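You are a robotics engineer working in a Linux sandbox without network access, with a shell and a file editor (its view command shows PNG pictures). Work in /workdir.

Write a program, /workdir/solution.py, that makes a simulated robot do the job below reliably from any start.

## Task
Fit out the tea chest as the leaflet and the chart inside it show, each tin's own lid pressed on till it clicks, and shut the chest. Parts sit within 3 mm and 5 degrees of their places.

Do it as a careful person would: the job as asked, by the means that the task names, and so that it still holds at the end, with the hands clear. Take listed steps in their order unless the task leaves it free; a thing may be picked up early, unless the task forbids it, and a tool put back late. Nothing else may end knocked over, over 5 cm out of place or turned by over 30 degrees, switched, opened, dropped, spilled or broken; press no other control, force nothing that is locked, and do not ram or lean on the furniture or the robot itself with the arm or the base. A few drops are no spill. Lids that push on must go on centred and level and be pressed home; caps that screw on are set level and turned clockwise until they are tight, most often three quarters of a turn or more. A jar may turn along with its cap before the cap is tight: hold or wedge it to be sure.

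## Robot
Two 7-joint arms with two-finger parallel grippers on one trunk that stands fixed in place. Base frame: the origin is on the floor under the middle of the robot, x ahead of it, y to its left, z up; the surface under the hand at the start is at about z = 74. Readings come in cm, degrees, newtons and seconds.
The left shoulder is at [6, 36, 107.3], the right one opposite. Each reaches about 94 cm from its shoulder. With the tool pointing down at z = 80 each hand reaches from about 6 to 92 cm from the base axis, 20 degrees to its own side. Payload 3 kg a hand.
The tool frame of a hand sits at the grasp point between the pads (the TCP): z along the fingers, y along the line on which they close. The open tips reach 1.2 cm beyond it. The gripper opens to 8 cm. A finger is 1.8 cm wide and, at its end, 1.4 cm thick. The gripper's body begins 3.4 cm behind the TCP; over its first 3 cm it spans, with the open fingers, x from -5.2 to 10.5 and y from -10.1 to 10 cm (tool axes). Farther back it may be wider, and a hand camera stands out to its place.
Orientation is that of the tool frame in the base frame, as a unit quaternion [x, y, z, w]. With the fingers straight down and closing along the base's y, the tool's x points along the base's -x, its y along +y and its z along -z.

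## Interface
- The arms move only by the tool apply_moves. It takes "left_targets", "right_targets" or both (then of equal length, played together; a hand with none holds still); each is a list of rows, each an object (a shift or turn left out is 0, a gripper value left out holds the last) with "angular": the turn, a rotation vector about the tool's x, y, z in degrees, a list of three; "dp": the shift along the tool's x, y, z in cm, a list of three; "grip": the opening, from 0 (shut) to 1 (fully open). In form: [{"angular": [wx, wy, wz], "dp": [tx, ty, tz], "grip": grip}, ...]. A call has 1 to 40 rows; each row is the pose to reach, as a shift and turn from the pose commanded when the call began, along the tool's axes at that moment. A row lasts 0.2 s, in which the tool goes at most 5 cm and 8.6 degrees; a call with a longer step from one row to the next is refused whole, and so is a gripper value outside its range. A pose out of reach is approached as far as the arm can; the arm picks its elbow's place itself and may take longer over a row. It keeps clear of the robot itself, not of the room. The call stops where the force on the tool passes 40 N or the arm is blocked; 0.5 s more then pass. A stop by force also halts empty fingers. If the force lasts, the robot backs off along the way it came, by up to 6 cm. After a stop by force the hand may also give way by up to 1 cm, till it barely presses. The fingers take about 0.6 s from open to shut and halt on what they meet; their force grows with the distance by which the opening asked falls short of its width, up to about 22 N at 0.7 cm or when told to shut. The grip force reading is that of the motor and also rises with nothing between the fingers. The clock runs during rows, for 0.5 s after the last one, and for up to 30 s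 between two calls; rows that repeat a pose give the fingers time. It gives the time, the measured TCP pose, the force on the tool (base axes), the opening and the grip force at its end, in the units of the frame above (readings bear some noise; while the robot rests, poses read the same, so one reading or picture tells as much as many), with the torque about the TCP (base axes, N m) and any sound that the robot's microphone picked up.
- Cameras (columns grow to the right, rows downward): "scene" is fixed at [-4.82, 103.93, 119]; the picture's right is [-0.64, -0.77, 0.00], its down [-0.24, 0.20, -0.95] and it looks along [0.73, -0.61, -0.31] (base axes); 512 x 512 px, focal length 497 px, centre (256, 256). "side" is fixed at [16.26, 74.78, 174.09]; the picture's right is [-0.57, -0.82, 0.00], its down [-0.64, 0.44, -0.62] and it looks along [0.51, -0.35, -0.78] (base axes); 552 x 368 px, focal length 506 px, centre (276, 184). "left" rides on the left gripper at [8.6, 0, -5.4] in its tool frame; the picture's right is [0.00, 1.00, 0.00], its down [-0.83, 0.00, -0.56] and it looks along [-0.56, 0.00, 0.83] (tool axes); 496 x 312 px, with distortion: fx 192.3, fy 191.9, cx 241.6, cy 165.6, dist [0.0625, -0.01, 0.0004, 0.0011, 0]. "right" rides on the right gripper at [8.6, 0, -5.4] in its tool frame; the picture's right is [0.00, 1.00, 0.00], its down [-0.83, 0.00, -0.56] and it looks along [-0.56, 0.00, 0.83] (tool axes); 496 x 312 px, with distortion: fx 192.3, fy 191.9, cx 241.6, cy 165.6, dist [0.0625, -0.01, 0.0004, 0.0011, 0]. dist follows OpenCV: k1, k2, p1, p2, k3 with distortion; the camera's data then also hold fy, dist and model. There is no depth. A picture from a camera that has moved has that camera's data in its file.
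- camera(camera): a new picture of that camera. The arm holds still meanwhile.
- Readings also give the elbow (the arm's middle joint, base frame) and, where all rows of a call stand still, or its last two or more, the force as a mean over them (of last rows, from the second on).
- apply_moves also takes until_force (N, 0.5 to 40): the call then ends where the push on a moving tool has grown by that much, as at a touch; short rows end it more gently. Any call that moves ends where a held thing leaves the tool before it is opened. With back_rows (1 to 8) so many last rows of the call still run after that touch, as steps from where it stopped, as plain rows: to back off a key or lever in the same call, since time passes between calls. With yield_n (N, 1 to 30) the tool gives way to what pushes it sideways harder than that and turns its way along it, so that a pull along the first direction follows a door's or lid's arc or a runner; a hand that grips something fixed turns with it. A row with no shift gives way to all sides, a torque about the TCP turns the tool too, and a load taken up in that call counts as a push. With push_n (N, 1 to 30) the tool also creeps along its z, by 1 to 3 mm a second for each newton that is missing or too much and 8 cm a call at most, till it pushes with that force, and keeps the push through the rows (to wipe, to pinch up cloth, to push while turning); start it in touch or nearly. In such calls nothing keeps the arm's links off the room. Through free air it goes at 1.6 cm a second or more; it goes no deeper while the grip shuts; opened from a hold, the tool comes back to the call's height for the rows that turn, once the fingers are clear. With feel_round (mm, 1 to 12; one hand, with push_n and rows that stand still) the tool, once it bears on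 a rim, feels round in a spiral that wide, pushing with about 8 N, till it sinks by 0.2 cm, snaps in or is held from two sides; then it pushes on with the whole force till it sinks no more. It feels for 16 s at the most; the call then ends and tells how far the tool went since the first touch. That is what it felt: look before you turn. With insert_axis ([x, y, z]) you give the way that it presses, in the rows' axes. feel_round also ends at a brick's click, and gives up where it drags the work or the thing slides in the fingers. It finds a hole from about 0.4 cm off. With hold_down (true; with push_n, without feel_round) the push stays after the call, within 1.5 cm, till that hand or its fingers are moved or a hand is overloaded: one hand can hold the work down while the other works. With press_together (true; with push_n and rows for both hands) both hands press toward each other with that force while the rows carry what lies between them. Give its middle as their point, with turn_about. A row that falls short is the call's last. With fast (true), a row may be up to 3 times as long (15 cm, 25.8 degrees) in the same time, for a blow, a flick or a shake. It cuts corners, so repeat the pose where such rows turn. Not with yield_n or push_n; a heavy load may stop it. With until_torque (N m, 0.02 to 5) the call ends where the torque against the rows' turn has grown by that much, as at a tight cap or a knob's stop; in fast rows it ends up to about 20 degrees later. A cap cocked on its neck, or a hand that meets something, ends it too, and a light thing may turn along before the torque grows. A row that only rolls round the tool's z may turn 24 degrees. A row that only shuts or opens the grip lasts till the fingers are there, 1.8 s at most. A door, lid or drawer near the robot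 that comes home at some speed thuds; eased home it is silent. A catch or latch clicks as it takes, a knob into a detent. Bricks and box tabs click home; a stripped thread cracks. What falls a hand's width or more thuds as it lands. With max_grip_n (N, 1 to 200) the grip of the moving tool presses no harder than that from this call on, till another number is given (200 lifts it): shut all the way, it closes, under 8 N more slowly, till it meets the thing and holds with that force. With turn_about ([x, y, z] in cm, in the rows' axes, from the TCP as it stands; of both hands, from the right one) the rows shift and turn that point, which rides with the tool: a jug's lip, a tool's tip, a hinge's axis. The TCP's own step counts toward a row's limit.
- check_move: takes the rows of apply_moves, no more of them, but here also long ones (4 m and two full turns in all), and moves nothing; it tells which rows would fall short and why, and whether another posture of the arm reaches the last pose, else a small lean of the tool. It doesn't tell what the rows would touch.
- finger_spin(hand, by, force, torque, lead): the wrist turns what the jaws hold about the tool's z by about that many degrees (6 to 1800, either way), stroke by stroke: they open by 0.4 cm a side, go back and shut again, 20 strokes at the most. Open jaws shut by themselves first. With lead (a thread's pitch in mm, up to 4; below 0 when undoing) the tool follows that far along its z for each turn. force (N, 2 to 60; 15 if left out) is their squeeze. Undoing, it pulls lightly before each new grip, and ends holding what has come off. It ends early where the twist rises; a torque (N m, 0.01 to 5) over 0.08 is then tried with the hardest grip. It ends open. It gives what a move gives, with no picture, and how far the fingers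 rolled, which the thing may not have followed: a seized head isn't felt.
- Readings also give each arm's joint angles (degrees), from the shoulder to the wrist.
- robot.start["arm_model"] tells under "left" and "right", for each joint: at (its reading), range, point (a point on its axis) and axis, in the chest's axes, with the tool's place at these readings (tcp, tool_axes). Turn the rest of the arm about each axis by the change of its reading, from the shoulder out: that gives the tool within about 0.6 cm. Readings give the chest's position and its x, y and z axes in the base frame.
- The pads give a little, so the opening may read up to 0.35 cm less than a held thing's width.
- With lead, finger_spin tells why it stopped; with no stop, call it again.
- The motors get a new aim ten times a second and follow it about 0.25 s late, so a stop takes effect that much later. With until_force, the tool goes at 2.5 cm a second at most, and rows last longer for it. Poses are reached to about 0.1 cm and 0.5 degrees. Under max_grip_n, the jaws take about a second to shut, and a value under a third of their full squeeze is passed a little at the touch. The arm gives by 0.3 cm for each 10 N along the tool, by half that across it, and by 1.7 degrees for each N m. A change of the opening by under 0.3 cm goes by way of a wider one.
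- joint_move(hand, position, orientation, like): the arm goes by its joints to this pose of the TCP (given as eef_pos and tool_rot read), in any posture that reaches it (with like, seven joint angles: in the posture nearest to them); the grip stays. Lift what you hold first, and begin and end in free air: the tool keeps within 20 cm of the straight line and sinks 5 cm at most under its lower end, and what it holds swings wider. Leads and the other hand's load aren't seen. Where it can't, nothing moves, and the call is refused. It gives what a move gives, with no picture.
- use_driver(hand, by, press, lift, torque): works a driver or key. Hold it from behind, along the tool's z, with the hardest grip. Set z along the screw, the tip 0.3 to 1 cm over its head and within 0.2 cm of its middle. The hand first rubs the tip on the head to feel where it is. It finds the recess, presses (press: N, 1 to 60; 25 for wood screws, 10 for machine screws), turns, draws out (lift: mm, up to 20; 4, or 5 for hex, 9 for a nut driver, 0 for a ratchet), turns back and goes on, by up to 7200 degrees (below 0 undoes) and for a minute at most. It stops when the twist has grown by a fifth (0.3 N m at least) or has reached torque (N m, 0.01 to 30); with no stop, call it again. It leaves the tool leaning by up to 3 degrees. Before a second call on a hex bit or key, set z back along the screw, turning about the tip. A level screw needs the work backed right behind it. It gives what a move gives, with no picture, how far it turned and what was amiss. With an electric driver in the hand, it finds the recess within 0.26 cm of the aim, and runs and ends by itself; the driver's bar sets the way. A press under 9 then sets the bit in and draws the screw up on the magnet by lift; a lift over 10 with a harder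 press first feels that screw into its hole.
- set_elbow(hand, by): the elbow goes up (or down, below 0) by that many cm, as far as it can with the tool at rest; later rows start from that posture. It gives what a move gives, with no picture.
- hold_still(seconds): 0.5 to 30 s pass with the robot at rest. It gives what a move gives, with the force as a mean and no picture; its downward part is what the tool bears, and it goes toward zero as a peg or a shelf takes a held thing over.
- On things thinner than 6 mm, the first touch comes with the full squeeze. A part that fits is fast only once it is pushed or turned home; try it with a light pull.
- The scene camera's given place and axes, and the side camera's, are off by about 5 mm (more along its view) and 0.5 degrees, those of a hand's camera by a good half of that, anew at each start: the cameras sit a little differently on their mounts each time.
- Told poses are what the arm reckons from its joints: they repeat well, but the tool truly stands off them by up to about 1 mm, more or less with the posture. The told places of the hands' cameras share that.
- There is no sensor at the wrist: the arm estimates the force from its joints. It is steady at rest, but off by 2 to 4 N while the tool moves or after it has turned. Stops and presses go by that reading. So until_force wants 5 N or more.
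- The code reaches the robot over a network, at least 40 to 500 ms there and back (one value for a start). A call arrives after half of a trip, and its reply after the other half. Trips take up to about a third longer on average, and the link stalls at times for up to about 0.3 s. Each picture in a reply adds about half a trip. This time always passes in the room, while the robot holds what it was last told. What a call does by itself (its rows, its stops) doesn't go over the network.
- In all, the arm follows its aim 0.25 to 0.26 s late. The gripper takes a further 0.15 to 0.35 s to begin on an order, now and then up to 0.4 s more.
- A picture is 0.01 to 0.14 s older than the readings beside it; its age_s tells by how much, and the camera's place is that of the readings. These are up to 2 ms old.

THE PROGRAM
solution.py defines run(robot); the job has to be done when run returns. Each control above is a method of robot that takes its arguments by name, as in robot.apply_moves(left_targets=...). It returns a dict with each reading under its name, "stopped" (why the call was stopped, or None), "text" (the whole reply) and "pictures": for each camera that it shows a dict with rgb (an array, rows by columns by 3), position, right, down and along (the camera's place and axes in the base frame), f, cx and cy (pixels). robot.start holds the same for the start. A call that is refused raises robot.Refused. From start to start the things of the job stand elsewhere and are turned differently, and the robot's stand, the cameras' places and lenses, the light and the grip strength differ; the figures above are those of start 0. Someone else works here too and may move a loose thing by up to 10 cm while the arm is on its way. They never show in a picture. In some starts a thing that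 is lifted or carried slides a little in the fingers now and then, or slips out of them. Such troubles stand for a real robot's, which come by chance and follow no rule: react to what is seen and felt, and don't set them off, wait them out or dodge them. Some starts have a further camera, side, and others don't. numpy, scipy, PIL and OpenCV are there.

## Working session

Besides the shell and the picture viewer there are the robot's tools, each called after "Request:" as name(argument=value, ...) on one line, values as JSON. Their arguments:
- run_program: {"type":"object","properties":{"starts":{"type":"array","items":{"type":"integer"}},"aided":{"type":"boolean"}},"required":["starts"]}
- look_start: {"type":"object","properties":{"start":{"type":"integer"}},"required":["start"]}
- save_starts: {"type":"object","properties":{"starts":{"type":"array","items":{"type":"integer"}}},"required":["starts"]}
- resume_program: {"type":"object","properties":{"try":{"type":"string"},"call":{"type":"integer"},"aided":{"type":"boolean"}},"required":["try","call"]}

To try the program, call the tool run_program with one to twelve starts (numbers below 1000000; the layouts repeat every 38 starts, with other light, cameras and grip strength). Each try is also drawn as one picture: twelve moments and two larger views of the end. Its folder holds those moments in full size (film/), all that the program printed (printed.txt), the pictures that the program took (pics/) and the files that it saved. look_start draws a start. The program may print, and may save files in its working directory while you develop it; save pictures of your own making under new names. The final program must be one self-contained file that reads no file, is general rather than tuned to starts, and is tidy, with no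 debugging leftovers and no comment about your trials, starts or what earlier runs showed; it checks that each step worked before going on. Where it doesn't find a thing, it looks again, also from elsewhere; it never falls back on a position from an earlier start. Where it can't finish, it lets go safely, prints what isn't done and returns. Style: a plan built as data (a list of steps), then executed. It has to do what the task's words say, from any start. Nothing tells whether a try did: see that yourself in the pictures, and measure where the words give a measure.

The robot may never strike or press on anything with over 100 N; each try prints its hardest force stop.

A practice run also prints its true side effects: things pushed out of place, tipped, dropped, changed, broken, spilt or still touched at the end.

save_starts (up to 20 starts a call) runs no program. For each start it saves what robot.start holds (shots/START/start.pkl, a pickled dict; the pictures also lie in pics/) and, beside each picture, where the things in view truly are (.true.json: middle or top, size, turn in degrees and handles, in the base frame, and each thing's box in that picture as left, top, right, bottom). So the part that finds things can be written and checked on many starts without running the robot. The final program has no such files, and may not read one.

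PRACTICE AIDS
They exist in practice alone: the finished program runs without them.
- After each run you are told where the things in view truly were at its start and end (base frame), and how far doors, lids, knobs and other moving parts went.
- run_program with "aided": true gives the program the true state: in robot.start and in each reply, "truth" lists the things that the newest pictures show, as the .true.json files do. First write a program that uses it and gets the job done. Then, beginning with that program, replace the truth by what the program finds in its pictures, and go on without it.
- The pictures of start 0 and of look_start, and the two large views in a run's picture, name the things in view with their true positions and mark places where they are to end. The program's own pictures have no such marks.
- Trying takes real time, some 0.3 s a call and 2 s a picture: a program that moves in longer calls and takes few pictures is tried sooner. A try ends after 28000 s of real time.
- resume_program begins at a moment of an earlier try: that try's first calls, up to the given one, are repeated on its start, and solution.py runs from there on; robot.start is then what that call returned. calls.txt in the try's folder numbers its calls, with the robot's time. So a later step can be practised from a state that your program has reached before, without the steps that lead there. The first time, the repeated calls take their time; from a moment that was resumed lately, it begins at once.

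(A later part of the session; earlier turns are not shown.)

```bash
cd /workdir; ls; wc -l src/*.py; cat src/p1_core.py src/p2_hand.py
```

```text
ba.py
ba_r.py
camlib.py
crop.py
dev.py
ed.py
lay.py
lib0.py
lib1.py
meas1.py
meas2.py
meas3.py
meas4.py
meas5.py
meas6.py
mk.py
mk.sh
mont.py
pics
reach.py
rs.py
runs
sf.py
shots
solution.py
src
start0
summ.py
t1.py
t10.py
t11.py
t12.py
t2.py
t3.py
t4.py
t5.py
t6.py
t7.py
t8.py
t9.py
tmp
tracing.py
  259 src/p1_core.py
   59 src/p2_hand.py
  238 src/p3_shapes.py
   71 src/p4_things.py
  267 src/p5_cell.py
  387 src/p6_job.py
   30 src/p9_plan.py
 1311 total
import colorsys
import copy
from dataclasses import dataclass

import cv2
import numpy as np
from scipy.optimize import linear_sum_assignment
from scipy.spatial.transform import Rotation

X, Y, Z = np.eye(3)


# ------------------------------------------------------------------ geometry

def unit(v):
    v = np.asarray(v, float)
    return v / np.linalg.norm(v, axis=-1, keepdims=True)


def turn(axis, degrees):
    return Rotation.from_rotvec(unit(axis) * np.radians(degrees)).as_matrix()


def wrap(degrees, period=360.0):
    return (degrees + period / 2) % period - period / 2


class Pose:
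    """A rigid frame: origin p and axes R."""

    def __init__(self, p=(0, 0, 0), R=np.eye(3)):
        self.p, self.R = np.array(p, float), R

    @staticmethod
    def flat(x, y, z, yaw=0.0):
        return Pose((x, y, z), turn(Z, yaw))

    def __call__(self, points):
        return np.asarray(points, float) @ self.R.T + self.p

    def __mul__(self, other):
        return Pose(self(other.p), self.R @ other.R)

    def inverse(self):
        return Pose(-self.R.T @ self.p, self.R.T)

    def moved(self, shift):
        return Pose(self.p + shift, self.R)

    def nudged(self, step):
        """Shifted (cm) and turned (degrees) along and about its own axes."""
        return self * Pose(step[:3], Rotation.from_rotvec(step[3:], degrees=True).as_matrix())

    def spin(self):
        return Rotation.from_matrix(self.R).as_rotvec(degrees=True)

    @property
    def yaw(self):
        return np.degrees(np.arctan2(self.R[1, 0], self.R[0, 0]))

    @property
    def heading(self):
        """The yaw of a tool pose, as tool() takes it."""
        return np.degrees(np.arctan2(-self.R[0, 1], self.R[1, 1]))

    @property
    def tilt(self):
        return np.degrees(np.arccos(np.clip(self.R[2, 2], -1, 1)))


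def tool(point, yaw=0.0, pitch=0.0):
    """Fingers down and camera towards the robot, then turned by yaw.
    A positive pitch points the fingers away from the camera's side."""
    return Pose(point, turn(Z, yaw) @ np.diag([-1.0, 1.0, -1.0]) @ turn(Y, -pitch))


def between(start, end, step):
    """Poses along the straight way, at most step cm and twice as many degrees apart."""
    way = start.inverse() * end
    n = int(max(np.linalg.norm(way.p) / step, np.linalg.norm(way.spin()) / (2 * step))) + 1
    return [start.nudged(np.r_[way.p, way.spin()] * (i + 1) / n) for i in range(n)]


def corners(low, high):
    return np.array([[x, y, z] for x in (low[0], high[0]) for y in (low[1], high[1])
                     for z in (low[2], high[2])], float)


# ------------------------------------------------------------------- pictures

class View:
    """A hand camera's picture with its lens and the state of the hand."""

    def __init__(self, picture, hand):
        self.hand, self.tool, self.opening = hand, hand.pose, hand.opening
        self.rgb = np.asarray(picture["rgb"], np.float32)
        self.smooth = cv2.GaussianBlur(self.rgb, (0, 0), 0.7)
        u, _, v = np.linalg.svd(np.array([picture[k] for k in ("right", "down", "along")], float).T)
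        self.told = Pose(picture["position"], u @ v)
        self.focal = np.array([picture["f"], picture.get("fy", picture["f"])])
        self.centre = np.array([picture["cx"], picture["cy"]]) - 0.5
        self.dist = np.array(picture.get("dist", np.zeros(5)), float)
        self.free = self.without_fingers()

    @property
    def camera(self):
        return self.told * self.hand.mount

    def project(self, points):
        q = self.camera.inverse()(points)
        depth = np.maximum(q[..., 2], 0.05)
        x, y = np.clip(q[..., 0] / depth, -1.8, 1.8), np.clip(q[..., 1] / depth, -1.8, 1.8)
        k1, k2, p1, p2, k3 = self.dist
        r2 = x * x + y * y
        gain = 1 + r2 * (k1 + r2 * (k2 + r2 * k3))
        bent = np.stack([x * gain + 2 * p1 * x * y + p2 * (r2 + 2 * x * x),
                         y * gain + p1 * (r2 + 2 * y * y) + 2 * p2 * x * y], -1)
        return bent * self.focal + self.centre

    def blot(self, mask, points):
        cv2.fillConvexPoly(mask, cv2.convexHull(np.round(self.project(points)).astype(np.int32)), 0)

    def without(self, points):
        """The same view with the body round these points left out."""
        view = copy.copy(self)
        view.free = np.ones_like(self.free)
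        self.blot(view.free, points)
        view.free = cv2.erode(view.free, np.ones((7, 7), np.uint8)) * self.free
        return view

    def without_fingers(self):
        mask = np.ones(self.rgb.shape[:2], np.uint8)
        for side in (-1, 1):
            for low, high in (((-1, -0.1, -0.8), (1, 1.5, 1.3)), ((-1.1, 0.6, -1.7), (1.1, 2.2, -0.5)),
                              ((-1.2, 1.0, -3.4), (1.2, 2.8, -1.5))):
                self.blot(mask, self.tool((corners(low, high) + Y * self.opening / 2) * (1, side, 1)))
        mask[[0, -1]], mask[:, [0, -1]] = 0, 0
        return cv2.erode(mask, np.ones((5, 5), np.uint8))

    def sample(self, image, pixels):
        """Values of an image of this view at an array of pixels; zero outside."""
        flat = pixels.reshape(-1, 2).astype(np.float32)
        padded = np.concatenate([flat, np.zeros((1024 - len(flat) % 1024, 2), np.float32)])
        values = cv2.remap(image, padded.reshape(-1, 1024, 2), None, cv2.INTER_LINEAR)
        return values.reshape(len(padded), -1)[:len(flat)].reshape(pixels.shape[:-1] + image.shape[2:])

    def sees(self, points):
        return self.sample(self.free, self.project(points)) > 0

    def colours(self, points):
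        """The colours at those of the points that are in view."""
        return self.sample(self.smooth, self.project(points))[self.sees(points)]


# ------------------------------------------------ fitting outlines to pictures

def line(start, end, bright, signed=True, step=0.4):
    """Edge samples, one a row: place, tangent, way to the brighter side, whether that is known."""
    start, end = np.asarray(start, float), np.asarray(end, float)
    n = max(2, int(np.linalg.norm(end - start) / step))
    places = start + np.outer((np.arange(n) + 0.5) / n, end - start)
    return np.hstack([places, np.tile([*unit(end - start), *bright, signed], (n, 1))])


def ring(centre, radius, outward, signed=True, n=40):
    """Samples of a level circle; outward is 1 where it is brighter outside, -1 where inside."""
    a = np.arange(n) * 2 * np.pi / n
    out = np.stack([np.cos(a), np.sin(a), 0 * a], 1)
    return np.hstack([centre + radius * out, np.cross(Z, out), outward * out, np.full((n, 1), signed)])


def placed(edges, pose):
    return np.hstack([pose(edges[:, :3]), edges[:, 3:6] @ pose.R.T, edges[:, 6:9] @ pose.R.T, edges[:, 9:]])


def box_edges(low, high, eye):
    """Yields start, end and the two faces' normals, each with whether it faces the eye."""
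    bounds = np.array([low, high], float)
    for along in range(3):
        i, j = (k for k in range(3) if k != along)
        for a in (0, 1):
            for b in (0, 1):
                ends = bounds.copy()
                ends[:, i], ends[:, j] = bounds[a, i], bounds[b, j]
                normals = np.eye(3)[i] * (2 * a - 1), np.eye(3)[j] * (2 * b - 1)
                yield ends[0], ends[1], [(n, n @ unit(eye - ends.mean(0))) for n in normals]


@dataclass
class Fit:
    pose: Pose
    support: float      # share of the samples in view that lie on an edge
    count: int          # number of those that do


def match(view, edges, span, image):
    """Looks across each sample, up to span pixels, for the edge in the image.
    Gives the samples in view, the pixels found, the way across, and whether an edge is there."""
    edges = edges[view.sees(edges[:, :3])]
    if not len(edges):
        return edges, np.zeros((0, 2)), np.zeros((0, 2)), np.zeros(0, bool)
    at = view.project(edges[:, :3])
    along = unit(view.project(edges[:, :3] + 0.02 * edges[:, 3:6]) - at + 1e-9)
    across = along[:, ::-1] * (1, -1)
    brighter = view.project(edges[:, :3] + 0.02 * edges[:, 6:9]) - at
    across *= np.where(np.sum(across * brighter, 1) < 0, -1, 1)[:, None]
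    steps = np.arange(-span - 1.5, span + 1.6, 0.5)
    grid = (at[:, None, None] + steps[:, None, None] * across[:, None, None]
            + np.array([-1.0, 0, 1])[:, None] * along[:, None, None])
    profile = view.sample(image, grid).mean(2).reshape(len(at), len(steps), -1)
    slope, steps = (profile[:, 4:] - profile[:, :-4]) / 2, steps[2:-2]
    strength = np.where(edges[:, 9:] > 0, slope.mean(2), np.sqrt((slope ** 2).mean(2)))
    left, mid, right = strength[:, :-2], strength[:, 1:-1], strength[:, 2:]
    peaks = np.where((mid >= left) & (mid > right), mid, 0)
    best = np.argmax(peaks / (1 + (steps[1:-1] / span) ** 2), 1)
    row = np.arange(len(at)), best
    shift = 0.25 * (right[row] - left[row]) / np.maximum(2 * mid[row] - left[row] - right[row], 1e-6)
    found = at + (steps[1:-1][best] + np.clip(shift, -0.5, 0.5))[:, None] * across
    return edges, found, across, (peaks[row] > MIN_EDGE) & (view.sample(view.free, found) > 0)


MIN_EDGE = 1.6


def fit(views, outline, pose, sigma, spans=(5, 3, 2, 2), image=lambda view: view.smooth, calibrate=False):
    """Moves pose until outline(eye) lies on the edges in the views. sigma tells how far the pose
    may be off along and about its axes. With calibrate, the camera's mount is fitted along."""
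    hand, sigma = views[0].hand, np.array([*sigma, *(MOUNT_SIGMA if calibrate else [0] * 6)], float)
    free, first, mount = sigma > 0, pose, hand.mount
    images, x = [image(view) for view in views], np.zeros(np.count_nonzero(sigma))

    def apply(x):
        step = np.zeros(12)
        step[free] = x * sigma[free]
        hand.mount = mount.nudged(step[6:])
        return first.nudged(step[:6])

    def misses(x):
        now = apply(x)
        return np.concatenate([np.sum((view.project(now(places)) - found) * across, 1)
                               for view, places, found, across in pairs])

    for span in spans:
        pairs, seen, back = [], 0, pose.inverse()
        for view, values in zip(views, images):
            edges, found, across, ok = match(view, placed(outline(back(view.camera.p)), pose), span, values)
            pairs.append((view, back(edges[ok, :3]), found[ok], across[ok]))
            seen += len(edges)
        for _ in range(4):
            miss = misses(x)
            slopes = np.stack([misses(x + 1e-3 * e) - miss for e in np.eye(len(x))], 1) / 1e-3
            weighted = slopes.T / (1 + (miss / (0.22 * span)) ** 2) ** 2
            x = x - np.linalg.solve(weighted @ slopes + np.eye(len(x)), weighted @ miss + x)
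        pose = apply(x)
    count = np.count_nonzero(np.abs(misses(x)) < 1.0)
    return Fit(pose, count / max(seen, 1), count)


MOUNT_SIGMA = (0.5, 0.5, 0.7, 0.5, 0.5, 0.5)
# ---------------------------------------------------------------------- hands

class Hand:
    """One arm with its gripper and camera."""

    def __init__(self, robot, side):
        self.robot, self.side, self.mount = robot, side, Pose()
        self.shoulder = np.add(robot.start["chest position"], (6, 36 if side == "left" else -36, 0))
        self.read(robot.start)

    def read(self, reply):
        self.pose = Pose(reply[f"{self.side}_eef_pos"],
                         Rotation.from_quat(reply[f"{self.side}_tool_rot"]).as_matrix())
        self.opening = reply[f"{self.side}_grip_width"]
        self.force = np.array(reply[f"{self.side}_wrist_force"], float)
        self.stopped, self.text = reply["stopped"], reply["text"]
        self.heard = " ".join(row for row in reply["text"].splitlines() if row.startswith("heard"))

    def play(self, rows, **options):
        try:
            self.read(self.robot.apply_moves(**{f"{self.side}_targets": rows}, **options))
        except self.robot.Refused as refusal:
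            self.stopped = f"refused ({refusal})"
        return not self.stopped

    def move(self, *goals, opening=None, step=4.0, **options):
        """Goes through the goals in straight lines, step cm a row. Tells whether it got through."""
        poses = [self.pose]
        for goal in goals:
            poses += between(poses[-1], goal, step)
        grip = {} if opening is None else {"grip": opening / 8}
        for first in range(1, len(poses), 40):
            ways = [self.pose.inverse() * pose for pose in poses[first:first + 40]]
            if not self.play([{"dp": w.p.tolist(), "angular": w.spin().tolist(), **grip} for w in ways], **options):
                return False
            if np.linalg.norm(self.pose.p - poses[:first + 40][-1].p) > 1.5:
                self.stopped = "short of its goal"
                return False
        return True

    def settle(self, goal):
        """Takes out what a move has left of its way."""
        for _ in range(2):
            miss = self.pose.inverse() * goal
            if np.linalg.norm(miss.p) < 0.08 and np.linalg.norm(miss.spin()) < 0.4:
                break
            self.move(self.pose.nudged(0.7 * np.r_[miss.p, miss.spin()]), step=1.0)

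    def grip(self, opening, **options):
        self.play([{"grip": opening / 8}], **options)

    def look(self):
        return View(self.robot.camera(camera=self.side)["pictures"][self.side], self)

    def spare_reach(self, pose):
        """How much farther (cm) the arm could stretch at this pose."""
        wrist = pose((0, 0, -20.7)) - self.shoulder
        along = wrist @ pose.R[:, 2]
        return 71.2 - np.hypot(along, np.sqrt(wrist @ wrist - along ** 2) - 8.8)
```

```bash
cd /workdir; cat src/p5_cell.py
```

```text
# ------------------------------------------------- the table and what is on it

class Setback(Exception):
    """A step went wrong."""


TABLE_GUESS = 74.0
SURVEY = [tool((62, y, 103), 0, -8) for y in (58, 40, 22, 4)]
LOW_SURVEY = [tool((56, y, 94), 0, 8) for y in (-2, 26, 50, 64)]
CHEST_LOOKS = [tool((-6, -4, 20), 45, 0), tool((-8, 0, 19), 0, -10), tool((-8, 0, 11), 0, 25),
               tool((-5, 5, 16), -45, 5), tool((-5, 3, 14), -90, 0)]
PARKED = tool((40, -18, 105))
CARRY = 8.6     # height over the table of the lowest point of a travelling hand and its load


class Bench:
    """What is known of the table, and how the left hand gets about on it."""

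    def __init__(self, robot):
        self.left, self.right = Hand(robot, "left"), Hand(robot, "right")
        self.things = parts_list()
        self.chest = self.tray = self.tray_home = None
        self.angle, self.chart = COVER_OPEN, {}
        self.load = self.in_hand = self.taken_at = None

    @property
    def table(self):
        return TABLE_GUESS if self.chest is None else self.chest.p[2]

    @property
    def cover(self):
        return self.chest * cover_frame(self.angle)

    def held(self):
        return self.left.pose * self.in_hand

    def holding(self):
        return abs(self.left.opening - 2 * self.load.shape.radius) < min(0.6, self.load.shape.radius)

    def room(self, poses, opening, but=()):
        """The least gap between the left hand at these poses, with its load, and anything known."""
        points = hand_points(opening)
        if self.load:
            points = np.vstack([points, self.in_hand(self.load.shape.points())])
        points = np.vstack([pose(points) for pose in poses])
        solids = [(self.cover, box) for box in COVER_BOXES]
        solids += [] if CHEST_BOX in but else [(self.chest, CHEST_BOX)]
        solids += [(thing.pose, thing.shape) for thing in self.things.values()
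                   if thing.pose is not None and thing is not self.load and thing not in but]
        return min(shape.gap(frame.inverse()(points)).min() for frame, shape in solids)

    def travel(self, goal, opening=None):
        """Up, across by the lowest way that is clear of the cover, and down to the goal."""
        hand = self.left
        lowest = self.held()(self.load.shape.points())[:, 2].min() if self.load else hand.pose.p[2] - 1.5
        level = self.table + CARRY + hand.pose.p[2] - lowest

        def raised(pose, z):
            return pose.moved(Z * max(z - pose.p[2], 0))

        def forward(pose, x):
            return pose.moved(self.chest.R[:, 0] * min(x - self.chest.inverse()(pose.p)[0], 0))

        def room(poses):
            return self.room(poses, max(hand.opening, opening or 0))

        start, end = raised(hand.pose, level), raised(goal, level)
        routes = [[start, end], *([start, forward(start, x), forward(end, x), end] for x in (-4, -9)),
                  [start, raised(start, level + 14), raised(end, level + 14), end]]
        need, rooms = min(1.5, room([start, end]) - 0.1), []
        for route in routes:
            rooms.append(room([pose for a, b in zip(route, route[1:]) for pose in between(a, b, 2.5)]))
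            if rooms[-1] >= need:
                break
        if min(max(rooms), room([goal])) < 0.5: _say("   note tight", _r(rooms), _r(room([goal])))
        if min(max(rooms), room([goal])) < -0.1:
            raise Setback("something is in the left hand's way")
        route = [hand.pose, *routes[int(np.argmax(rooms))], goal]
        route = [b for a, b in zip(route, route[1:]) if len(between(a, b, 0.05)) > 1]
        self.go(*route, opening=opening)

    def go(self, *goals, **options):
        """A move of the left hand that has to get through, load and all."""
        through = self.left.move(*goals, **options)
        if self.load and not self.holding():
            raise Setback(f"the {self.load.name} has left the hand")
        if not through:
            raise Setback(f"the left hand was {self.left.stopped}")

    def get_clear(self):
        """Lifts the left hand and takes it away from whatever it is near."""
        hand = self.left
        hand.move(hand.pose.moved(Z * 4), step=1)
        pose, route = hand.pose, []
        while len(route) < 8 and self.room([pose], hand.opening) < 1.5:
            ways = [Z, *(turn(Z, yaw) @ X for yaw in range(0, 360, 45))]
            pose = max((pose.moved(way) for way in ways), key=lambda pose: self.room([pose], hand.opening))
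            route.append(pose)
        hand.move(*route)

    def park_right(self):
        """The right hand goes aside, from under the left arm, and then up."""
        aside = self.right.pose.moved((-4, min(PARKED.p[1] + 20 - self.right.pose.p[1], 0), 0))
        if np.linalg.norm(self.right.pose.p - PARKED.p) > 2 and not self.right.move(aside.moved(Z * 3), PARKED):
            raise Setback(f"the right hand was {self.right.stopped}")

    def fitness(self, pose):
        """From 1.5 for a pose of the left hand that is well clear and in reach, down to 0 for one that barely is."""
        return min(self.room([pose, pose.moved(Z * 4)], 8), self.left.spare_reach(pose) + 1.5, 1.5)

    def look_from(self, poses, opening=8):
        """A picture from the first of the poses that is clear and in reach."""
        self.travel(max(poses, key=self.fitness), None if self.load else opening)
        return self.left.look()

    def sweep(self, poses):
        return [self.look_from([pose]) for pose in poses if self.fitness(pose) > 0.5]

    # ---- the chest

    def search_chest(self, views):
        template = np.vstack([rectangle(*CHEST_HALF, RIM), rectangle(*LINER_HALF, LINER)])
        guesses = search(views, template, self.table, np.arange(-90, 90, 3))
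        loose = 0.5 if self.chest is None else 0
        return max((fit(views, open_chest_outline(self.angle), pose, (1, 1, loose, 0, 0, 3), (7, 5, 3, 2))
                    for pose in guesses), key=lambda found: found.support)

    def find_chest(self):
        self.right.move(PARKED, opening=8)
        views = []
        for poses in (SURVEY, [pose.moved((-8, -9, 5)) for pose in SURVEY]):
            for pose in poses:
                self.left.move(pose, opening=8)
                views.append(self.left.look())
            best = self.search_chest(views)
            if best.support > 0.5:
                self.chest = fit(views, self.outline, best.pose, (1, 1, 0.3, 0, 0, 3), (4, 3), calibrate=True).pose
                return views
        raise Setback("the chest is not to be seen")

    def calibrate(self, views):
        """Fits the chest and the left camera's mount to views from all round."""
        views = views + self.sweep([self.chest * pose for pose in CHEST_LOOKS])
        outline = open_chest_outline(self.angle)
        self.chest = fit(views, outline, self.chest, (1, 1, 0.3, 0, 0, 3), (8, 6, 4, 3), calibrate=True).pose
        self.travel(self.chest * tool((-1, 0, FLOOR + 2.2)), opening=0.5)
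        if not self.left.move(self.left.pose.moved(Z * -2), step=0.15, until_force=5):
            self.chest = self.chest.moved(Z * (self.left.pose.p[2] - 1.2 - FLOOR - self.table))
        found = fit(views, outline, self.chest, (1, 1, 0, 0, 0, 3), (3, 2, 1.5), calibrate=True)
        self.chest = found.pose
        if found.support < 0.65:
            raise Setback("the views of the chest don't agree")
        return views

    def read_chart(self, views):
        items = [thing for thing in self.things.values() if thing.shape in (TIN, JAR, INFUSER)]
        views = [view for view in views if abs(self.chest.inverse()(view.camera.p)[1]) < 16]
        costs = [[unlike(np.vstack([view.colours(self.cover(ring(centre, 0.7, 1, n=12)[:, :3])) for view in views]),
                         thing.side) for thing in items] for centre in CHART_DISCS.values()]
        cells, chosen = linear_sum_assignment(np.square(costs))
        self.chart = {cell: items[k] for cell, k in zip(CHART_DISCS, chosen)}

    def outline(self, eye):
        """The edges of the chest as it is now."""
        return np.vstack([open_chest_outline(self.angle)(eye),
                          *(placed(thing.shape.top_edges(), self.chest.inverse() * thing.pose)
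                            for thing in self.things.values() if thing.fitted and isinstance(thing.shape, Plate))])

    def check_chest(self, view):
        """Follows the chest by one picture of the left hand."""
        found = fit([self.unobscured(view)], self.outline, self.chest, (0.5, 0.5, 0, 0, 0, 1.5), (5, 3, 2, 1.5))
        if found.support < 0.35:
            raise Setback("the chest is not where it was")
        self.follow_chest(found.pose)

    def follow_chest(self, pose):
        for thing in self.things.values():
            if thing.fitted:
                thing.pose = pose * self.chest.inverse() * thing.pose
        self.chest = pose

    def unobscured(self, view, but=None):
        """The view without the load and what stands out of the chest."""
        if self.load and self.load is not but:
            view = view.without(self.held()(self.load.shape.points()))
        for thing in self.chart.values():
            if thing.fitted and thing is not but:
                view = view.without(thing.pose(thing.shape.points(RIM - FLOOR + 0.3)))
        return view

    # ---- the loose things

    def stand(self, views, thing, guess):
        """Fits a turned thing upright on the table or on a tray."""
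        loose = fit(views, thing.shape.outline, guess, (0.6, 0.6, 0.4, 0, 0, 0), (5, 3, 2))
        z = self.table + (TRAY_TOP if loose.pose.p[2] > self.table + TRAY_TOP / 2 else 0)
        return fit(views, thing.shape.outline, Pose((*loose.pose.p[:2], z), guess.R), (0.4, 0.4, 0, 0, 0, 0), (3, 2, 1.5))

    def recognise(self, views, things, area=AREA, count=20):
        """Shares out what the views show among these turned things. Gives the pose of each that is found."""
        model = LID if things[0].shape is LID else TIN
        guesses = search(views, model.template(), self.table + TRAY_TOP, area=area, count=count)
        options = []
        for guess in guesses:
            near = sorted(views, key=lambda view: np.linalg.norm(view.camera.p - guess.p))[:3]
            if CHEST_BOX.gap(self.chest.inverse()(guess.p + Z)) < 0 or not any(v.sees(guess.p + Z) for v in near):
                continue
            fits = {thing.shape: thing for thing in things}
            fits = {shape: self.stand(near, thing, guess) for shape, thing in fits.items()}
            best = max(fits.values(), key=lambda found: found.support)
            if best.support > 0.42 and best.count > 25:
                costs = [mismatch(near, fits[thing.shape].pose, thing) + 0.3 * (1 - fits[thing.shape].support)
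                         for thing in things]
                options.append((best.support, best.pose.p, [fits[thing.shape].pose for thing in things], costs))
        options.sort(key=lambda option: -option[0])
        options = [option for i, option in enumerate(options)
                   if all(np.linalg.norm(option[1] - other[1]) > 4 for other in options[:i])]
        costs = np.array([option[3] for option in options]).reshape(-1, len(things))
        return {things[k]: options[i][2][k] for i, k in zip(*linear_sum_assignment(np.minimum(costs, 0.45)))
                if costs[i, k] < 0.45}

    def peers(self, thing):
        """The loose turned things that could be taken for this one, itself included."""
        return [other for other in self.things.values() if isinstance(other.shape, Round) and not other.fitted
                and (other.shape is LID) == (thing.shape is LID)]

    def take_stock(self, views):
        for lids in (False, True):
            things = [thing for thing in self.things.values() if isinstance(thing.shape, Round)
                      and not thing.fitted and (thing.shape is LID) == lids]
            found = self.recognise(views, things) if things else {}
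            for thing in things:
                thing.pose = found.get(thing)

    def find_tray(self, views):
        """Finds the tray, near its last place if it has one, and takes the dividers to be in their holders."""
        area = AREA if self.tray is None else self.tray.p[:2] + np.array([[-14], [14]])
        names = [name for name in HOLDERS if not self.things[name].fitted and self.things[name] is not self.load]
        guesses = search(views, tray_outline(()), self.table, np.arange(-45, 45, 3), area)
        best = max((fit(views, lambda eye: tray_outline(names, eye), pose, (1, 1, 0, 0, 0, 3), (6, 4, 3, 2))
                    for pose in guesses), key=lambda found: found.support)
        if best.support < 0.4:
            raise Setback("the tray of the dividers is not to be seen")
        self.tray, self.tray_home = best.pose, self.tray_home or best.pose
        for name in names:
            self.things[name].pose = self.tray * Pose((*HOLDERS[name], TRAY_TOP))

    def survey(self):
        """Looks over the whole table again and finds what has moved."""
        views = [self.unobscured(view) for view in self.sweep(SURVEY)]
        found = fit(views, self.outline, self.chest, (1, 1, 0, 0, 0, 3), (6, 4, 3, 2))
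        if found.support < 0.55:
            found = max(found, self.search_chest(views), key=lambda found: found.support)
        if found.support < 0.4:
            raise Setback("the chest is not to be seen")
        self.follow_chest(found.pose)
        if not self.load:
            views += self.sweep(LOW_SURVEY)
            self.find_tray(views)
            self.take_stock(views)

    def follow_tray(self, pose):
        """Takes the tray, and all that stands on it, to be at this pose now."""
        for thing in self.things.values():
            if thing.pose is not None and np.all(np.abs(self.tray.inverse()(thing.pose.p)[:2]) < TRAY_HALF):
                thing.pose = pose * self.tray.inverse() * thing.pose
        self.tray = pose
```

```bash
cd /workdir; cat src/p6_job.py src/p9_plan.py
```

```text
# ------------------------------------------------------------------ the steps

GUARD = 7           # the push (N) at which a careful move ends
ENTRY = RIM - FLOOR
LID_SEAT = 5.2      # height of a lid's lower edge on its tin
HOVER = 3.5
CENTRED = 0.17


def cell_place(row, column):
    return Pose(((0.5 - row) * CELL, (1.5 - column) * CELL, FLOOR))


def plate_grip(plate):
    return tool((0, plate.offset, plate.height - 0.5), -90, 15)


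class Job(Bench):

    def look_round(self):
        views = self.find_chest()
        self.read_chart(self.calibrate(views))
        views += self.sweep(LOW_SURVEY)
        self.find_tray(views)
        self.take_stock(views)

    def recover(self, afresh):
        """Gets the hands clear and looks again. With afresh, what is held is put back first."""
        if self.load and not self.holding():
            self.load.pose, self.load = self.load.pose if self.load.fitted else None, None
        if self.load and self.load.fitted:
            self.let_go(self.left.opening + 0.8)
        self.get_clear()
        self.park_right()
        if self.load and afresh:
            self.put_back()
        self.survey()

    # ---- the tray

    def slide_tray(self, goal):
        """The right hand takes the tray by the rails of its nearest holder."""
        grip = Pose((*HOLDERS["first short divider"], 0)) * tool((0, -2.6, TRAY_TOP + 1.6), 90, 8)
        hand, start = self.right, self.tray * grip
        self.travel(self.chest * tool((-10, 4, 18), -40, 10), opening=8)
        if hand.move(start.moved(Z * 16), start.moved(Z * 3.6), opening=3.3):
            hand.settle(start.moved(Z * 3.2))
            if hand.move(start, step=0.5, until_force=GUARD):
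                hand.grip(0)
                if abs(hand.opening - RAILS_WIDTH) < 0.4:
                    hand.move(hand.pose.moved(Z * 0.03), goal * grip, step=0.8)
                    self.follow_tray(Pose.flat(*(hand.pose * grip.inverse()).p[:2], self.table, goal.yaw))
                hand.grip(3.3)
        hand.move(hand.pose.moved(Z * 4), hand.pose.moved(Z * 16), PARKED)
        view = self.look_from([self.tray * tool((-5, y, z), -25, 0) for y, z in ((6, 20), (2, 20), (6, 26))])
        found = fit([view], lambda eye: tray_outline(()), self.tray, (1, 1, 0, 0, 0, 3), (10, 6, 3, 2))
        self.follow_tray(found.pose)
        if found.support < 0.5 or np.linalg.norm(self.tray.p - goal.p) > 1.5:
            raise Setback("the tray is not where it should be")

    def draw_tray(self):
        """Draws it just so far that the left hand reaches each divider and keeps clear of the chest."""
        plates = [thing for thing in self.things.values() if isinstance(thing.shape, Plate)]
        grips = [plate.pose * plate_grip(plate.shape) for plate in plates if not plate.fitted]
        loose = [thing for thing in self.things.values() if not thing.fitted]

        def merit(place):
            poses = [grip.moved(place.p - self.tray.p + Z * z) for grip in grips for z in (0, 4, 8)]
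            return (min(*map(self.left.spare_reach, poses[::3]), self.room(poses, 2.8, loose) - 0.5, 1.2)
                    - 0.01 * np.linalg.norm(place.p - self.tray_home.p))

        self.slide_tray(max((self.tray_home.moved((-x, -y, 0)) for x in range(6, 16) for y in range(8)), key=merit))

    def return_tray(self):
        self.slide_tray(self.tray_home)

    # ---- picking up and putting down

    def pick(self, thing, grip, lift=2.0):
        """Goes down from over the grip, shuts and lifts."""
        hand, opening = self.left, self.left.opening
        self.go(grip, step=0.5, until_force=GUARD)
        hand.grip(0)
        held = hand.pose.inverse() * thing.pose
        self.load, self.in_hand = thing, held.moved(-Y * held(Z * thing.shape.height)[1])
        self.taken_at = hand.pose
        if not self.holding():
            self.let_go(opening)
            raise Setback(f"the fingers missed the {thing.name}")
        self.go(hand.pose.moved(Z * lift), step=0.7)

    def put_back(self):
        """Sets the load down where it was taken."""
        hand = self.left
        self.travel(self.taken_at.moved(Z * 3))
        hand.settle(self.taken_at.moved(Z * 2.5))
        hand.move(self.taken_at.moved(Z * -0.3), step=0.3, until_force=GUARD)
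        self.let_go(hand.opening + 1.6)
        self.go(hand.pose.moved(Z * 3), step=1.2)

    def bring(self, place, shift=0):
        """The pose of the hand that holds its load at a place in the chest, or so far from it."""
        return self.chest * place.moved(shift) * self.in_hand.inverse()

    def height_over(self, place):
        return self.held().p[2] - self.table - place.p[2]

    def check_load(self, views):
        """Finds how the load sits in the fingers. Gives the angle by which it has swung between them."""
        held, shape, hand = self.in_hand, self.load.shape, self.left

        def outline(eye):
            return placed(shape.outline(held.inverse()(eye)), held)

        guesses = [hand.pose.nudged((0, 0, slid, 0, swung, 0)) for slid in (0, 0.5) for swung in (0, -4, 4, -9, 9)]
        best = max((fit(views, outline, guess, (0.3, 0.05, 0.3, 0.7, 3, 0.7), (5, 3, 2)) for guess in guesses),
                   key=lambda found: found.count)
        found = fit(views, outline, best.pose, (0.3, 0.05, 0.3, 0.7, 3, 0.7), (2, 1.5))
        if found.support < 0.45:
            raise Setback(f"the {self.load.name} is not to be seen in the fingers")
        change = hand.pose.inverse() * found.pose
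        _say("   in hand", _r(change.p), _r(change.spin(), 1), round(found.support, 2), found.count)
        trust = 1 if np.linalg.norm(change.p) > 0.4 or np.linalg.norm(change.spin()) > 2.5 else 0.5
        self.in_hand = Pose().nudged(trust * np.r_[change.p, change.spin()]) * held
        return change.spin()[1]

    def let_go(self, opening):
        self.load.pose, self.load = self.held(), None
        self.left.grip(opening)

    # ---- the dividers

    def take_divider(self, thing):
        plate = thing.shape

        def outline(eye):
            return plate.outline(eye, RAIL_HEIGHT + 0.2)

        views = [self.look_from([thing.pose * tool((-4, y, z), -40, 10) for y, z in ((4, 12), (1, 12), (4, 18))])]
        thing.pose = fit(views, outline, thing.pose, (0.2, 0.6, 0, 0, 0, 1), (6, 4, 2, 1.5)).pose
        views.append(self.look_from([(thing.pose * plate_grip(plate)).moved(Z * HOVER)], 2.8))
        found = fit(views, outline, thing.pose, (0.2, 0.3, 0, 0, 0, 1), (4, 2, 1.5))
        if found.support < 0.5:
            raise Setback(f"the {thing.name} is not where it was")
        thing.pose = found.pose
        self.go((thing.pose * plate_grip(plate)).moved(Z * 2.4), step=1.2)
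        self.pick(thing, thing.pose * plate_grip(plate))

    def watch_divider(self):
        """Both cameras find the chest and the divider. Gives the angle by which that has swung."""
        views = [self.left.look(), self.right.look()]
        self.check_chest(views[0])
        fit([self.unobscured(views[1])], self.outline, self.chest, (0,) * 6, (10, 6, 4, 2, 1.5), calibrate=True)
        return self.check_load(views)

    def fit_divider(self, name, place, watch):
        """The near corner goes into its groove first and up to the groove's end; then the far one is lowered."""
        thing, hand = self.things[name], self.left
        corner = Pose(Y * thing.shape.length / 2)

        def slanted(ahead, height, rise):
            slant = turn(X, -np.degrees(rise / thing.shape.length))
            return self.bring(place * corner * Pose((0, ahead, height), slant) * corner.inverse())

        if thing.fitted:
            return
        if not self.load:
            self.take_divider(thing)
        self.travel(self.bring(place.moved((-1, 0, ENTRY + 0.9))))
        self.right.move((self.chest * watch).moved((-4, -15, 3)), self.chest * watch,
                        opening=0 if thing.shape is LONG else 8)
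        self.watch_divider()
        self.go(slanted(-0.15, ENTRY + 0.3, 1.1), step=0.7)
        hand.settle(slanted(-0.15, ENTRY + 0.3, 1.1))
        hand.move(slanted(-0.15, ENTRY - 0.5, 1.1), slanted(0.2, ENTRY - 0.55, 1.1), slanted(0.2, ENTRY - 0.6, 1.1),
                  slanted(0.2, ENTRY - 0.7, 0), slanted(0.1, ENTRY - 1.1, 0), step=0.15, until_force=14)
        swung = self.watch_divider()
        if abs(np.radians(swung)) * thing.shape.length > 0.7 or self.height_over(place) > ENTRY - 0.6:
            raise Setback(f"the {name} missed its grooves")
        here = hand.pose
        hand.move(here.moved(Z * -(self.height_over(place) + 0.8)), step=0.25, until_force=18)
        if self.height_over(place) > 0.25:
            raise Setback(f"the {name} stuck in its grooves")
        self.let_go(2.2)
        thing.pose, thing.fitted = self.chest * place, True
        self.go(hand.pose.moved(Z * 2.5), hand.pose.moved(Z * 5 - self.chest.R[:, 0] * 2), step=1.5)
        self.park_right()

    # ---- tins, jar, infuser and lids

    def spot(self, view, thing):
        """Follows a turned thing by a close view."""
        found = self.stand([view], thing, thing.pose)
        costs = {other: mismatch([view], found.pose, other) for other in self.peers(thing)}
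        if found.support < 0.5 or costs[thing] > min(costs.values()) + 0.1:
            raise Setback(f"the {thing.name} is not where it was")
        thing.pose = found.pose

    def find_label(self, thing):
        """Looks at a thing from several sides, till two views agree on how it is turned."""
        yaws, front = [], Pose.flat(*thing.pose.p)
        for side in (-40, 40, -70, 70, -15, 15, -100, 100):
            poses = [front * tool((0, 0, thing.shape.height + HOVER + up), side, 12) for up in (0, 3)]
            if max(map(self.fitness, poses)) < 0.7:
                continue
            view = self.look_from(poses)
            self.spot(view, thing)
            yaw = label_yaw(view, thing)
            _say("   label", yaw)
            if yaw is not None:
                agreeing = [other for other in yaws if abs(other - yaw) < 6]
                yaws.append(yaw)
                thing.pose = Pose.flat(*thing.pose.p, np.mean([yaw, *agreeing]))
                if agreeing:
                    return
        if not yaws:
            raise Setback(f"the label of the {thing.name} is not to be seen")

    def check_label(self, view):
        """Follows a load that has turned between the fingers."""
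        self.load.pose = self.held()
        yaw = label_yaw(view, self.load)
        _say("   held label", yaw and wrap(yaw - self.load.pose.yaw))
        if yaw is not None:
            turned = wrap(yaw - self.load.pose.yaw)
            if abs(turned) > 15:
                raise Setback(f"the {self.load.name} has turned in the fingers")
            self.in_hand = self.in_hand * Pose.flat(0, 0, 0, turned if abs(turned) > 3 else turned / 2)

    def choose_grip(self, thing, place, way):
        """The grip, in the thing's frame, that leaves the most room at both ends."""
        shape = thing.shape
        depth = -0.25 if shape is LID else min(shape.height + FLOOR - RIM - 1.55, 0.6)

        def room(poses, opening):
            return min(self.room(poses, 2 * shape.radius + opening, but=(thing, *([CHEST_BOX] if opening < 1 else []))),
                       *(self.left.spare_reach(pose) for pose in poses))

        def taking(grip):
            return room([thing.pose * grip], 1.6)

        def putting(grip):
            return room([self.chest * place.moved(shift) * grip for shift in way], 0.7)

        def merit(grip):
            rooms = [putting(grip), *([taking(grip)] if thing.label else [])]
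            return min(*rooms, 0.8) + 0.02 * min(rooms) - 0.002 * abs(grip.tilt - 168)

        grip = max((tool(Z * (shape.height - depth), yaw, pitch) for yaw in range(-55, 56, 5) for pitch in (8, 12, 16)),
                   key=merit)
        if not thing.label:
            headings = sorted(range(-90, 91, 10), key=lambda heading: abs(heading + 10))
            thing.pose = Pose.flat(*thing.pose.p, 0)
            yaw = max((heading - grip.heading for heading in headings),
                      key=lambda yaw: min(taking(Pose.flat(0, 0, 0, yaw) * grip), 0.8 if shape is not LID else 0.2))
            thing.pose = Pose.flat(*thing.pose.p, yaw)
        _say("   grip", grip.heading, 180 - grip.tilt, taking(grip), putting(grip))
        return grip

    def take_round(self, thing, place, way):
        if thing.pose is None:
            raise Setback(f"the {thing.name} is not to be seen")
        if thing.label:
            self.find_label(thing)
        grip = self.choose_grip(thing, place, way)
        self.spot(self.look_from([(thing.pose * grip).moved(Z * HOVER)], 2 * thing.shape.radius + 1.6), thing)
        self.go((thing.pose * grip).moved(Z * 2.4), step=1.2)
        self.pick(thing, thing.pose * grip)

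    def set_down(self, place):
        """Lowers the load, which is in its cell already, to the floor."""
        self.left.settle(self.bring(place, Z * 0.25))
        self.left.move(self.bring(place, Z * -0.4), step=0.15, until_force=5)

    def release(self):
        """Lets go in the chest."""
        thing = self.load
        self.let_go(2 * thing.shape.radius + 0.7)
        thing.pose, thing.fitted = Pose.flat(*thing.pose.p, thing.pose.yaw), True
        _probe(self, thing)
        self.go(self.left.pose.moved(Z * 2.0), step=0.5)

    def centre(self, thing, place):
        """Looks where a thing stands in its cell, and shifts it till it is in the middle."""
        grip, hidden = self.in_hand.inverse(), 0 if thing.shape is LID else ENTRY
        for shifts_left in (2, 1, 0):
            view = self.look_from([self.bring(place, (-2, 0, 4.5))], 2 * thing.shape.radius + 0.7)
            self.check_chest(view)
            thing.pose.p[2] = self.table + place.p[2]
            found = fit([view], lambda eye: thing.shape.outline(eye, hidden), thing.pose, (0.3, 0.3, 0, 0, 0, 0),
                        (5, 3, 2, 1.5))
            if found.support < 0.4:
                raise Setback(f"the {thing.name} does not stand where it was put")
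            thing.pose = found.pose
            off = (self.chest * place).inverse()(thing.pose.p)[:2]
            _say("   off", thing.name, _r(off))
            if np.linalg.norm(off) < CENTRED or not shifts_left:
                break
            self.go((thing.pose * grip).moved(Z * 2.2), step=1.2)
            self.pick(thing, thing.pose * grip, 0.25)
            self.set_down(place)
            self.release()
            raise Setback(f"the {thing.name} is not in the middle of its cell")

    def insert(self, thing, place):
        way = [(-3, 0, CARRY - FLOOR), Z * (ENTRY + 0.6), Z * 2, Z * 0]
        if not self.load:
            self.take_round(thing, place, way)
        view = self.look_from([self.bring(place, way[0])])
        self.check_chest(view)
        self.check_load([view])
        if thing.label:
            self.check_label(view)
        self.go(self.bring(place, way[1]), step=1.2)
        self.left.move(self.bring(place, Z * 0.3), step=0.5, until_force=GUARD)
        if self.height_over(place) > 0.6:
            raise Setback(f"the {thing.name} missed its cell")
        self.set_down(place)
        self.release()

    def fit_item(self, cell):
        thing, place = self.chart[cell], cell_place(*cell)
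        if not thing.fitted:
            self.insert(thing, place)
        self.centre(thing, place)

    def press_on(self, lid, tin, home):
        hand, way = self.left, [(-2.5, 0, 6), Z * 1.6, Z * 0]
        if not self.load:
            self.take_round(lid, home, way)
        view = self.look_from([self.bring(home, way[0])])
        self.check_chest(view)
        self.check_load([view])
        tin.pose = fit([view.without(self.held()(LID.points()))], lambda eye: TIN.outline(eye, ENTRY), tin.pose,
                       (0.2, 0.2, 0, 0, 0, 0), (3, 2, 1.5)).pose
        off = self.chest.inverse()(tin.pose.p + Z * LID_SEAT) - home.p
        place = home.moved(off * (1 - 0.08 / max(np.linalg.norm(off), 0.08)))
        self.go(self.bring(place, way[1]), step=1.2)
        hand.settle(self.bring(place, way[1]))
        for force in (GUARD, 20):
            hand.move(self.bring(place, Z * -0.8), step=0.2, until_force=force)
            if "snap" in hand.heard or "click" in hand.heard:
                return self.release()
        raise Setback(f"the {lid.name} did not click")

    def fit_lid(self, tea):
        tin, lid = self.things[f"{tea} tin"], self.things[f"{tea} lid"]
        home = cell_place(*next(cell for cell, thing in self.chart.items() if thing is tin)).moved(Z * LID_SEAT)
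        if not lid.fitted:
            self.press_on(lid, tin, home)
        self.centre(lid, home)
        tin.pose = lid.pose.moved(Z * -LID_SEAT)

    # ---- the cover

    def find_cover(self):
        """Sees how far the cover stands open."""
        views = self.sweep([self.chest * tool((-12, y, 17), -3 * y, 22) for y in (8, -8)])
        fits = [fit(views, cover_outline, self.chest * cover_frame(angle), (0.2, 0.2, 0, 0, 2, 0))
                for angle in range(0, 110, 3)]
        best = max(fits, key=lambda found: found.support)
        self.angle = (self.chest.inverse() * best.pose).spin()[1]
        _say("   cover", self.angle, best.support)

    def shut_chest(self):
        """Takes the cover by its knob and eases it home. The knob creeps towards the fingertips on the way."""
        hand = self.left

        def grip(angle):
            pitch = np.interp(angle, (0, COVER_OPEN), (40, 20))
            return self.chest * tool(cover_frame(angle)(KNOB - (0.45, 0, 0.5)), 0, pitch)

        self.check_chest(self.look_from([self.chest * tool((-3, 0, 19), 0, 10)], 4))
        self.travel(grip(self.angle).moved(Z * 3))
        self.go(grip(self.angle), step=0.5, until_force=GUARD)
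        hand.grip(0)
        if abs(hand.opening - KNOB_WIDTH) < 0.5 and hand.move(*map(grip, np.arange(self.angle, 8, -2.5))):
            for angles in np.arange(8, -2, -0.25).reshape(-1, 5):
                if hand.force[2] > GUARD or not hand.move(*map(grip, angles)):
                    break
        hand.grip(4)
        self.go(hand.pose.nudged((0, 0, -5, 0, 0, 0)), step=1.5)
        self.angle = 0
        self.find_cover()
        if self.angle > 1.5:
            raise Setback("the cover is not down")
TRIES = 4
PLAN = [
    ("find the chest and the parts, and read the chart", Job.look_round, ()),
    ("draw the tray of dividers within reach", Job.draw_tray, ()),
    ("fit the long divider", Job.fit_divider, ("long divider", Pose(Z * FLOOR), tool((-15, -6, 11), 15, 28))),
    *((f"fit the {name}", Job.fit_divider, (name, Pose.flat(0, y, FLOOR, 90), tool((-7, y - 17, 11), 65, 28)))
      for name, y in (("second short divider", CELL), ("third short divider", 0), ("first short divider", -CELL))),
    ("push the tray back", Job.return_tray, ()),
    *((f"fill cell {column + 1} of the {('back', 'front')[row]} row", Job.fit_item, ((row, column),))
      for row, column in CHART_DISCS),
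    *((f"press the {tea} lid on", Job.fit_lid, (tea,)) for tea in TEAS),
    ("shut the chest", Job.shut_chest, ()),
]


def run(robot):
    job = Job(robot)
    for done, (task, step, arguments) in enumerate(PLAN):
        for attempt in range(TRIES):
            try:
                if attempt:
                    job.recover(afresh=attempt > 1)
                step(job, *arguments)
                break
            except Setback as trouble:
                print(f"Trying to {task}: {trouble}.")
        else:
            print("Not done:", "; ".join(task for task, _, _ in PLAN[done:]))
            return
    print("The tea chest is fitted out and shut.")
```

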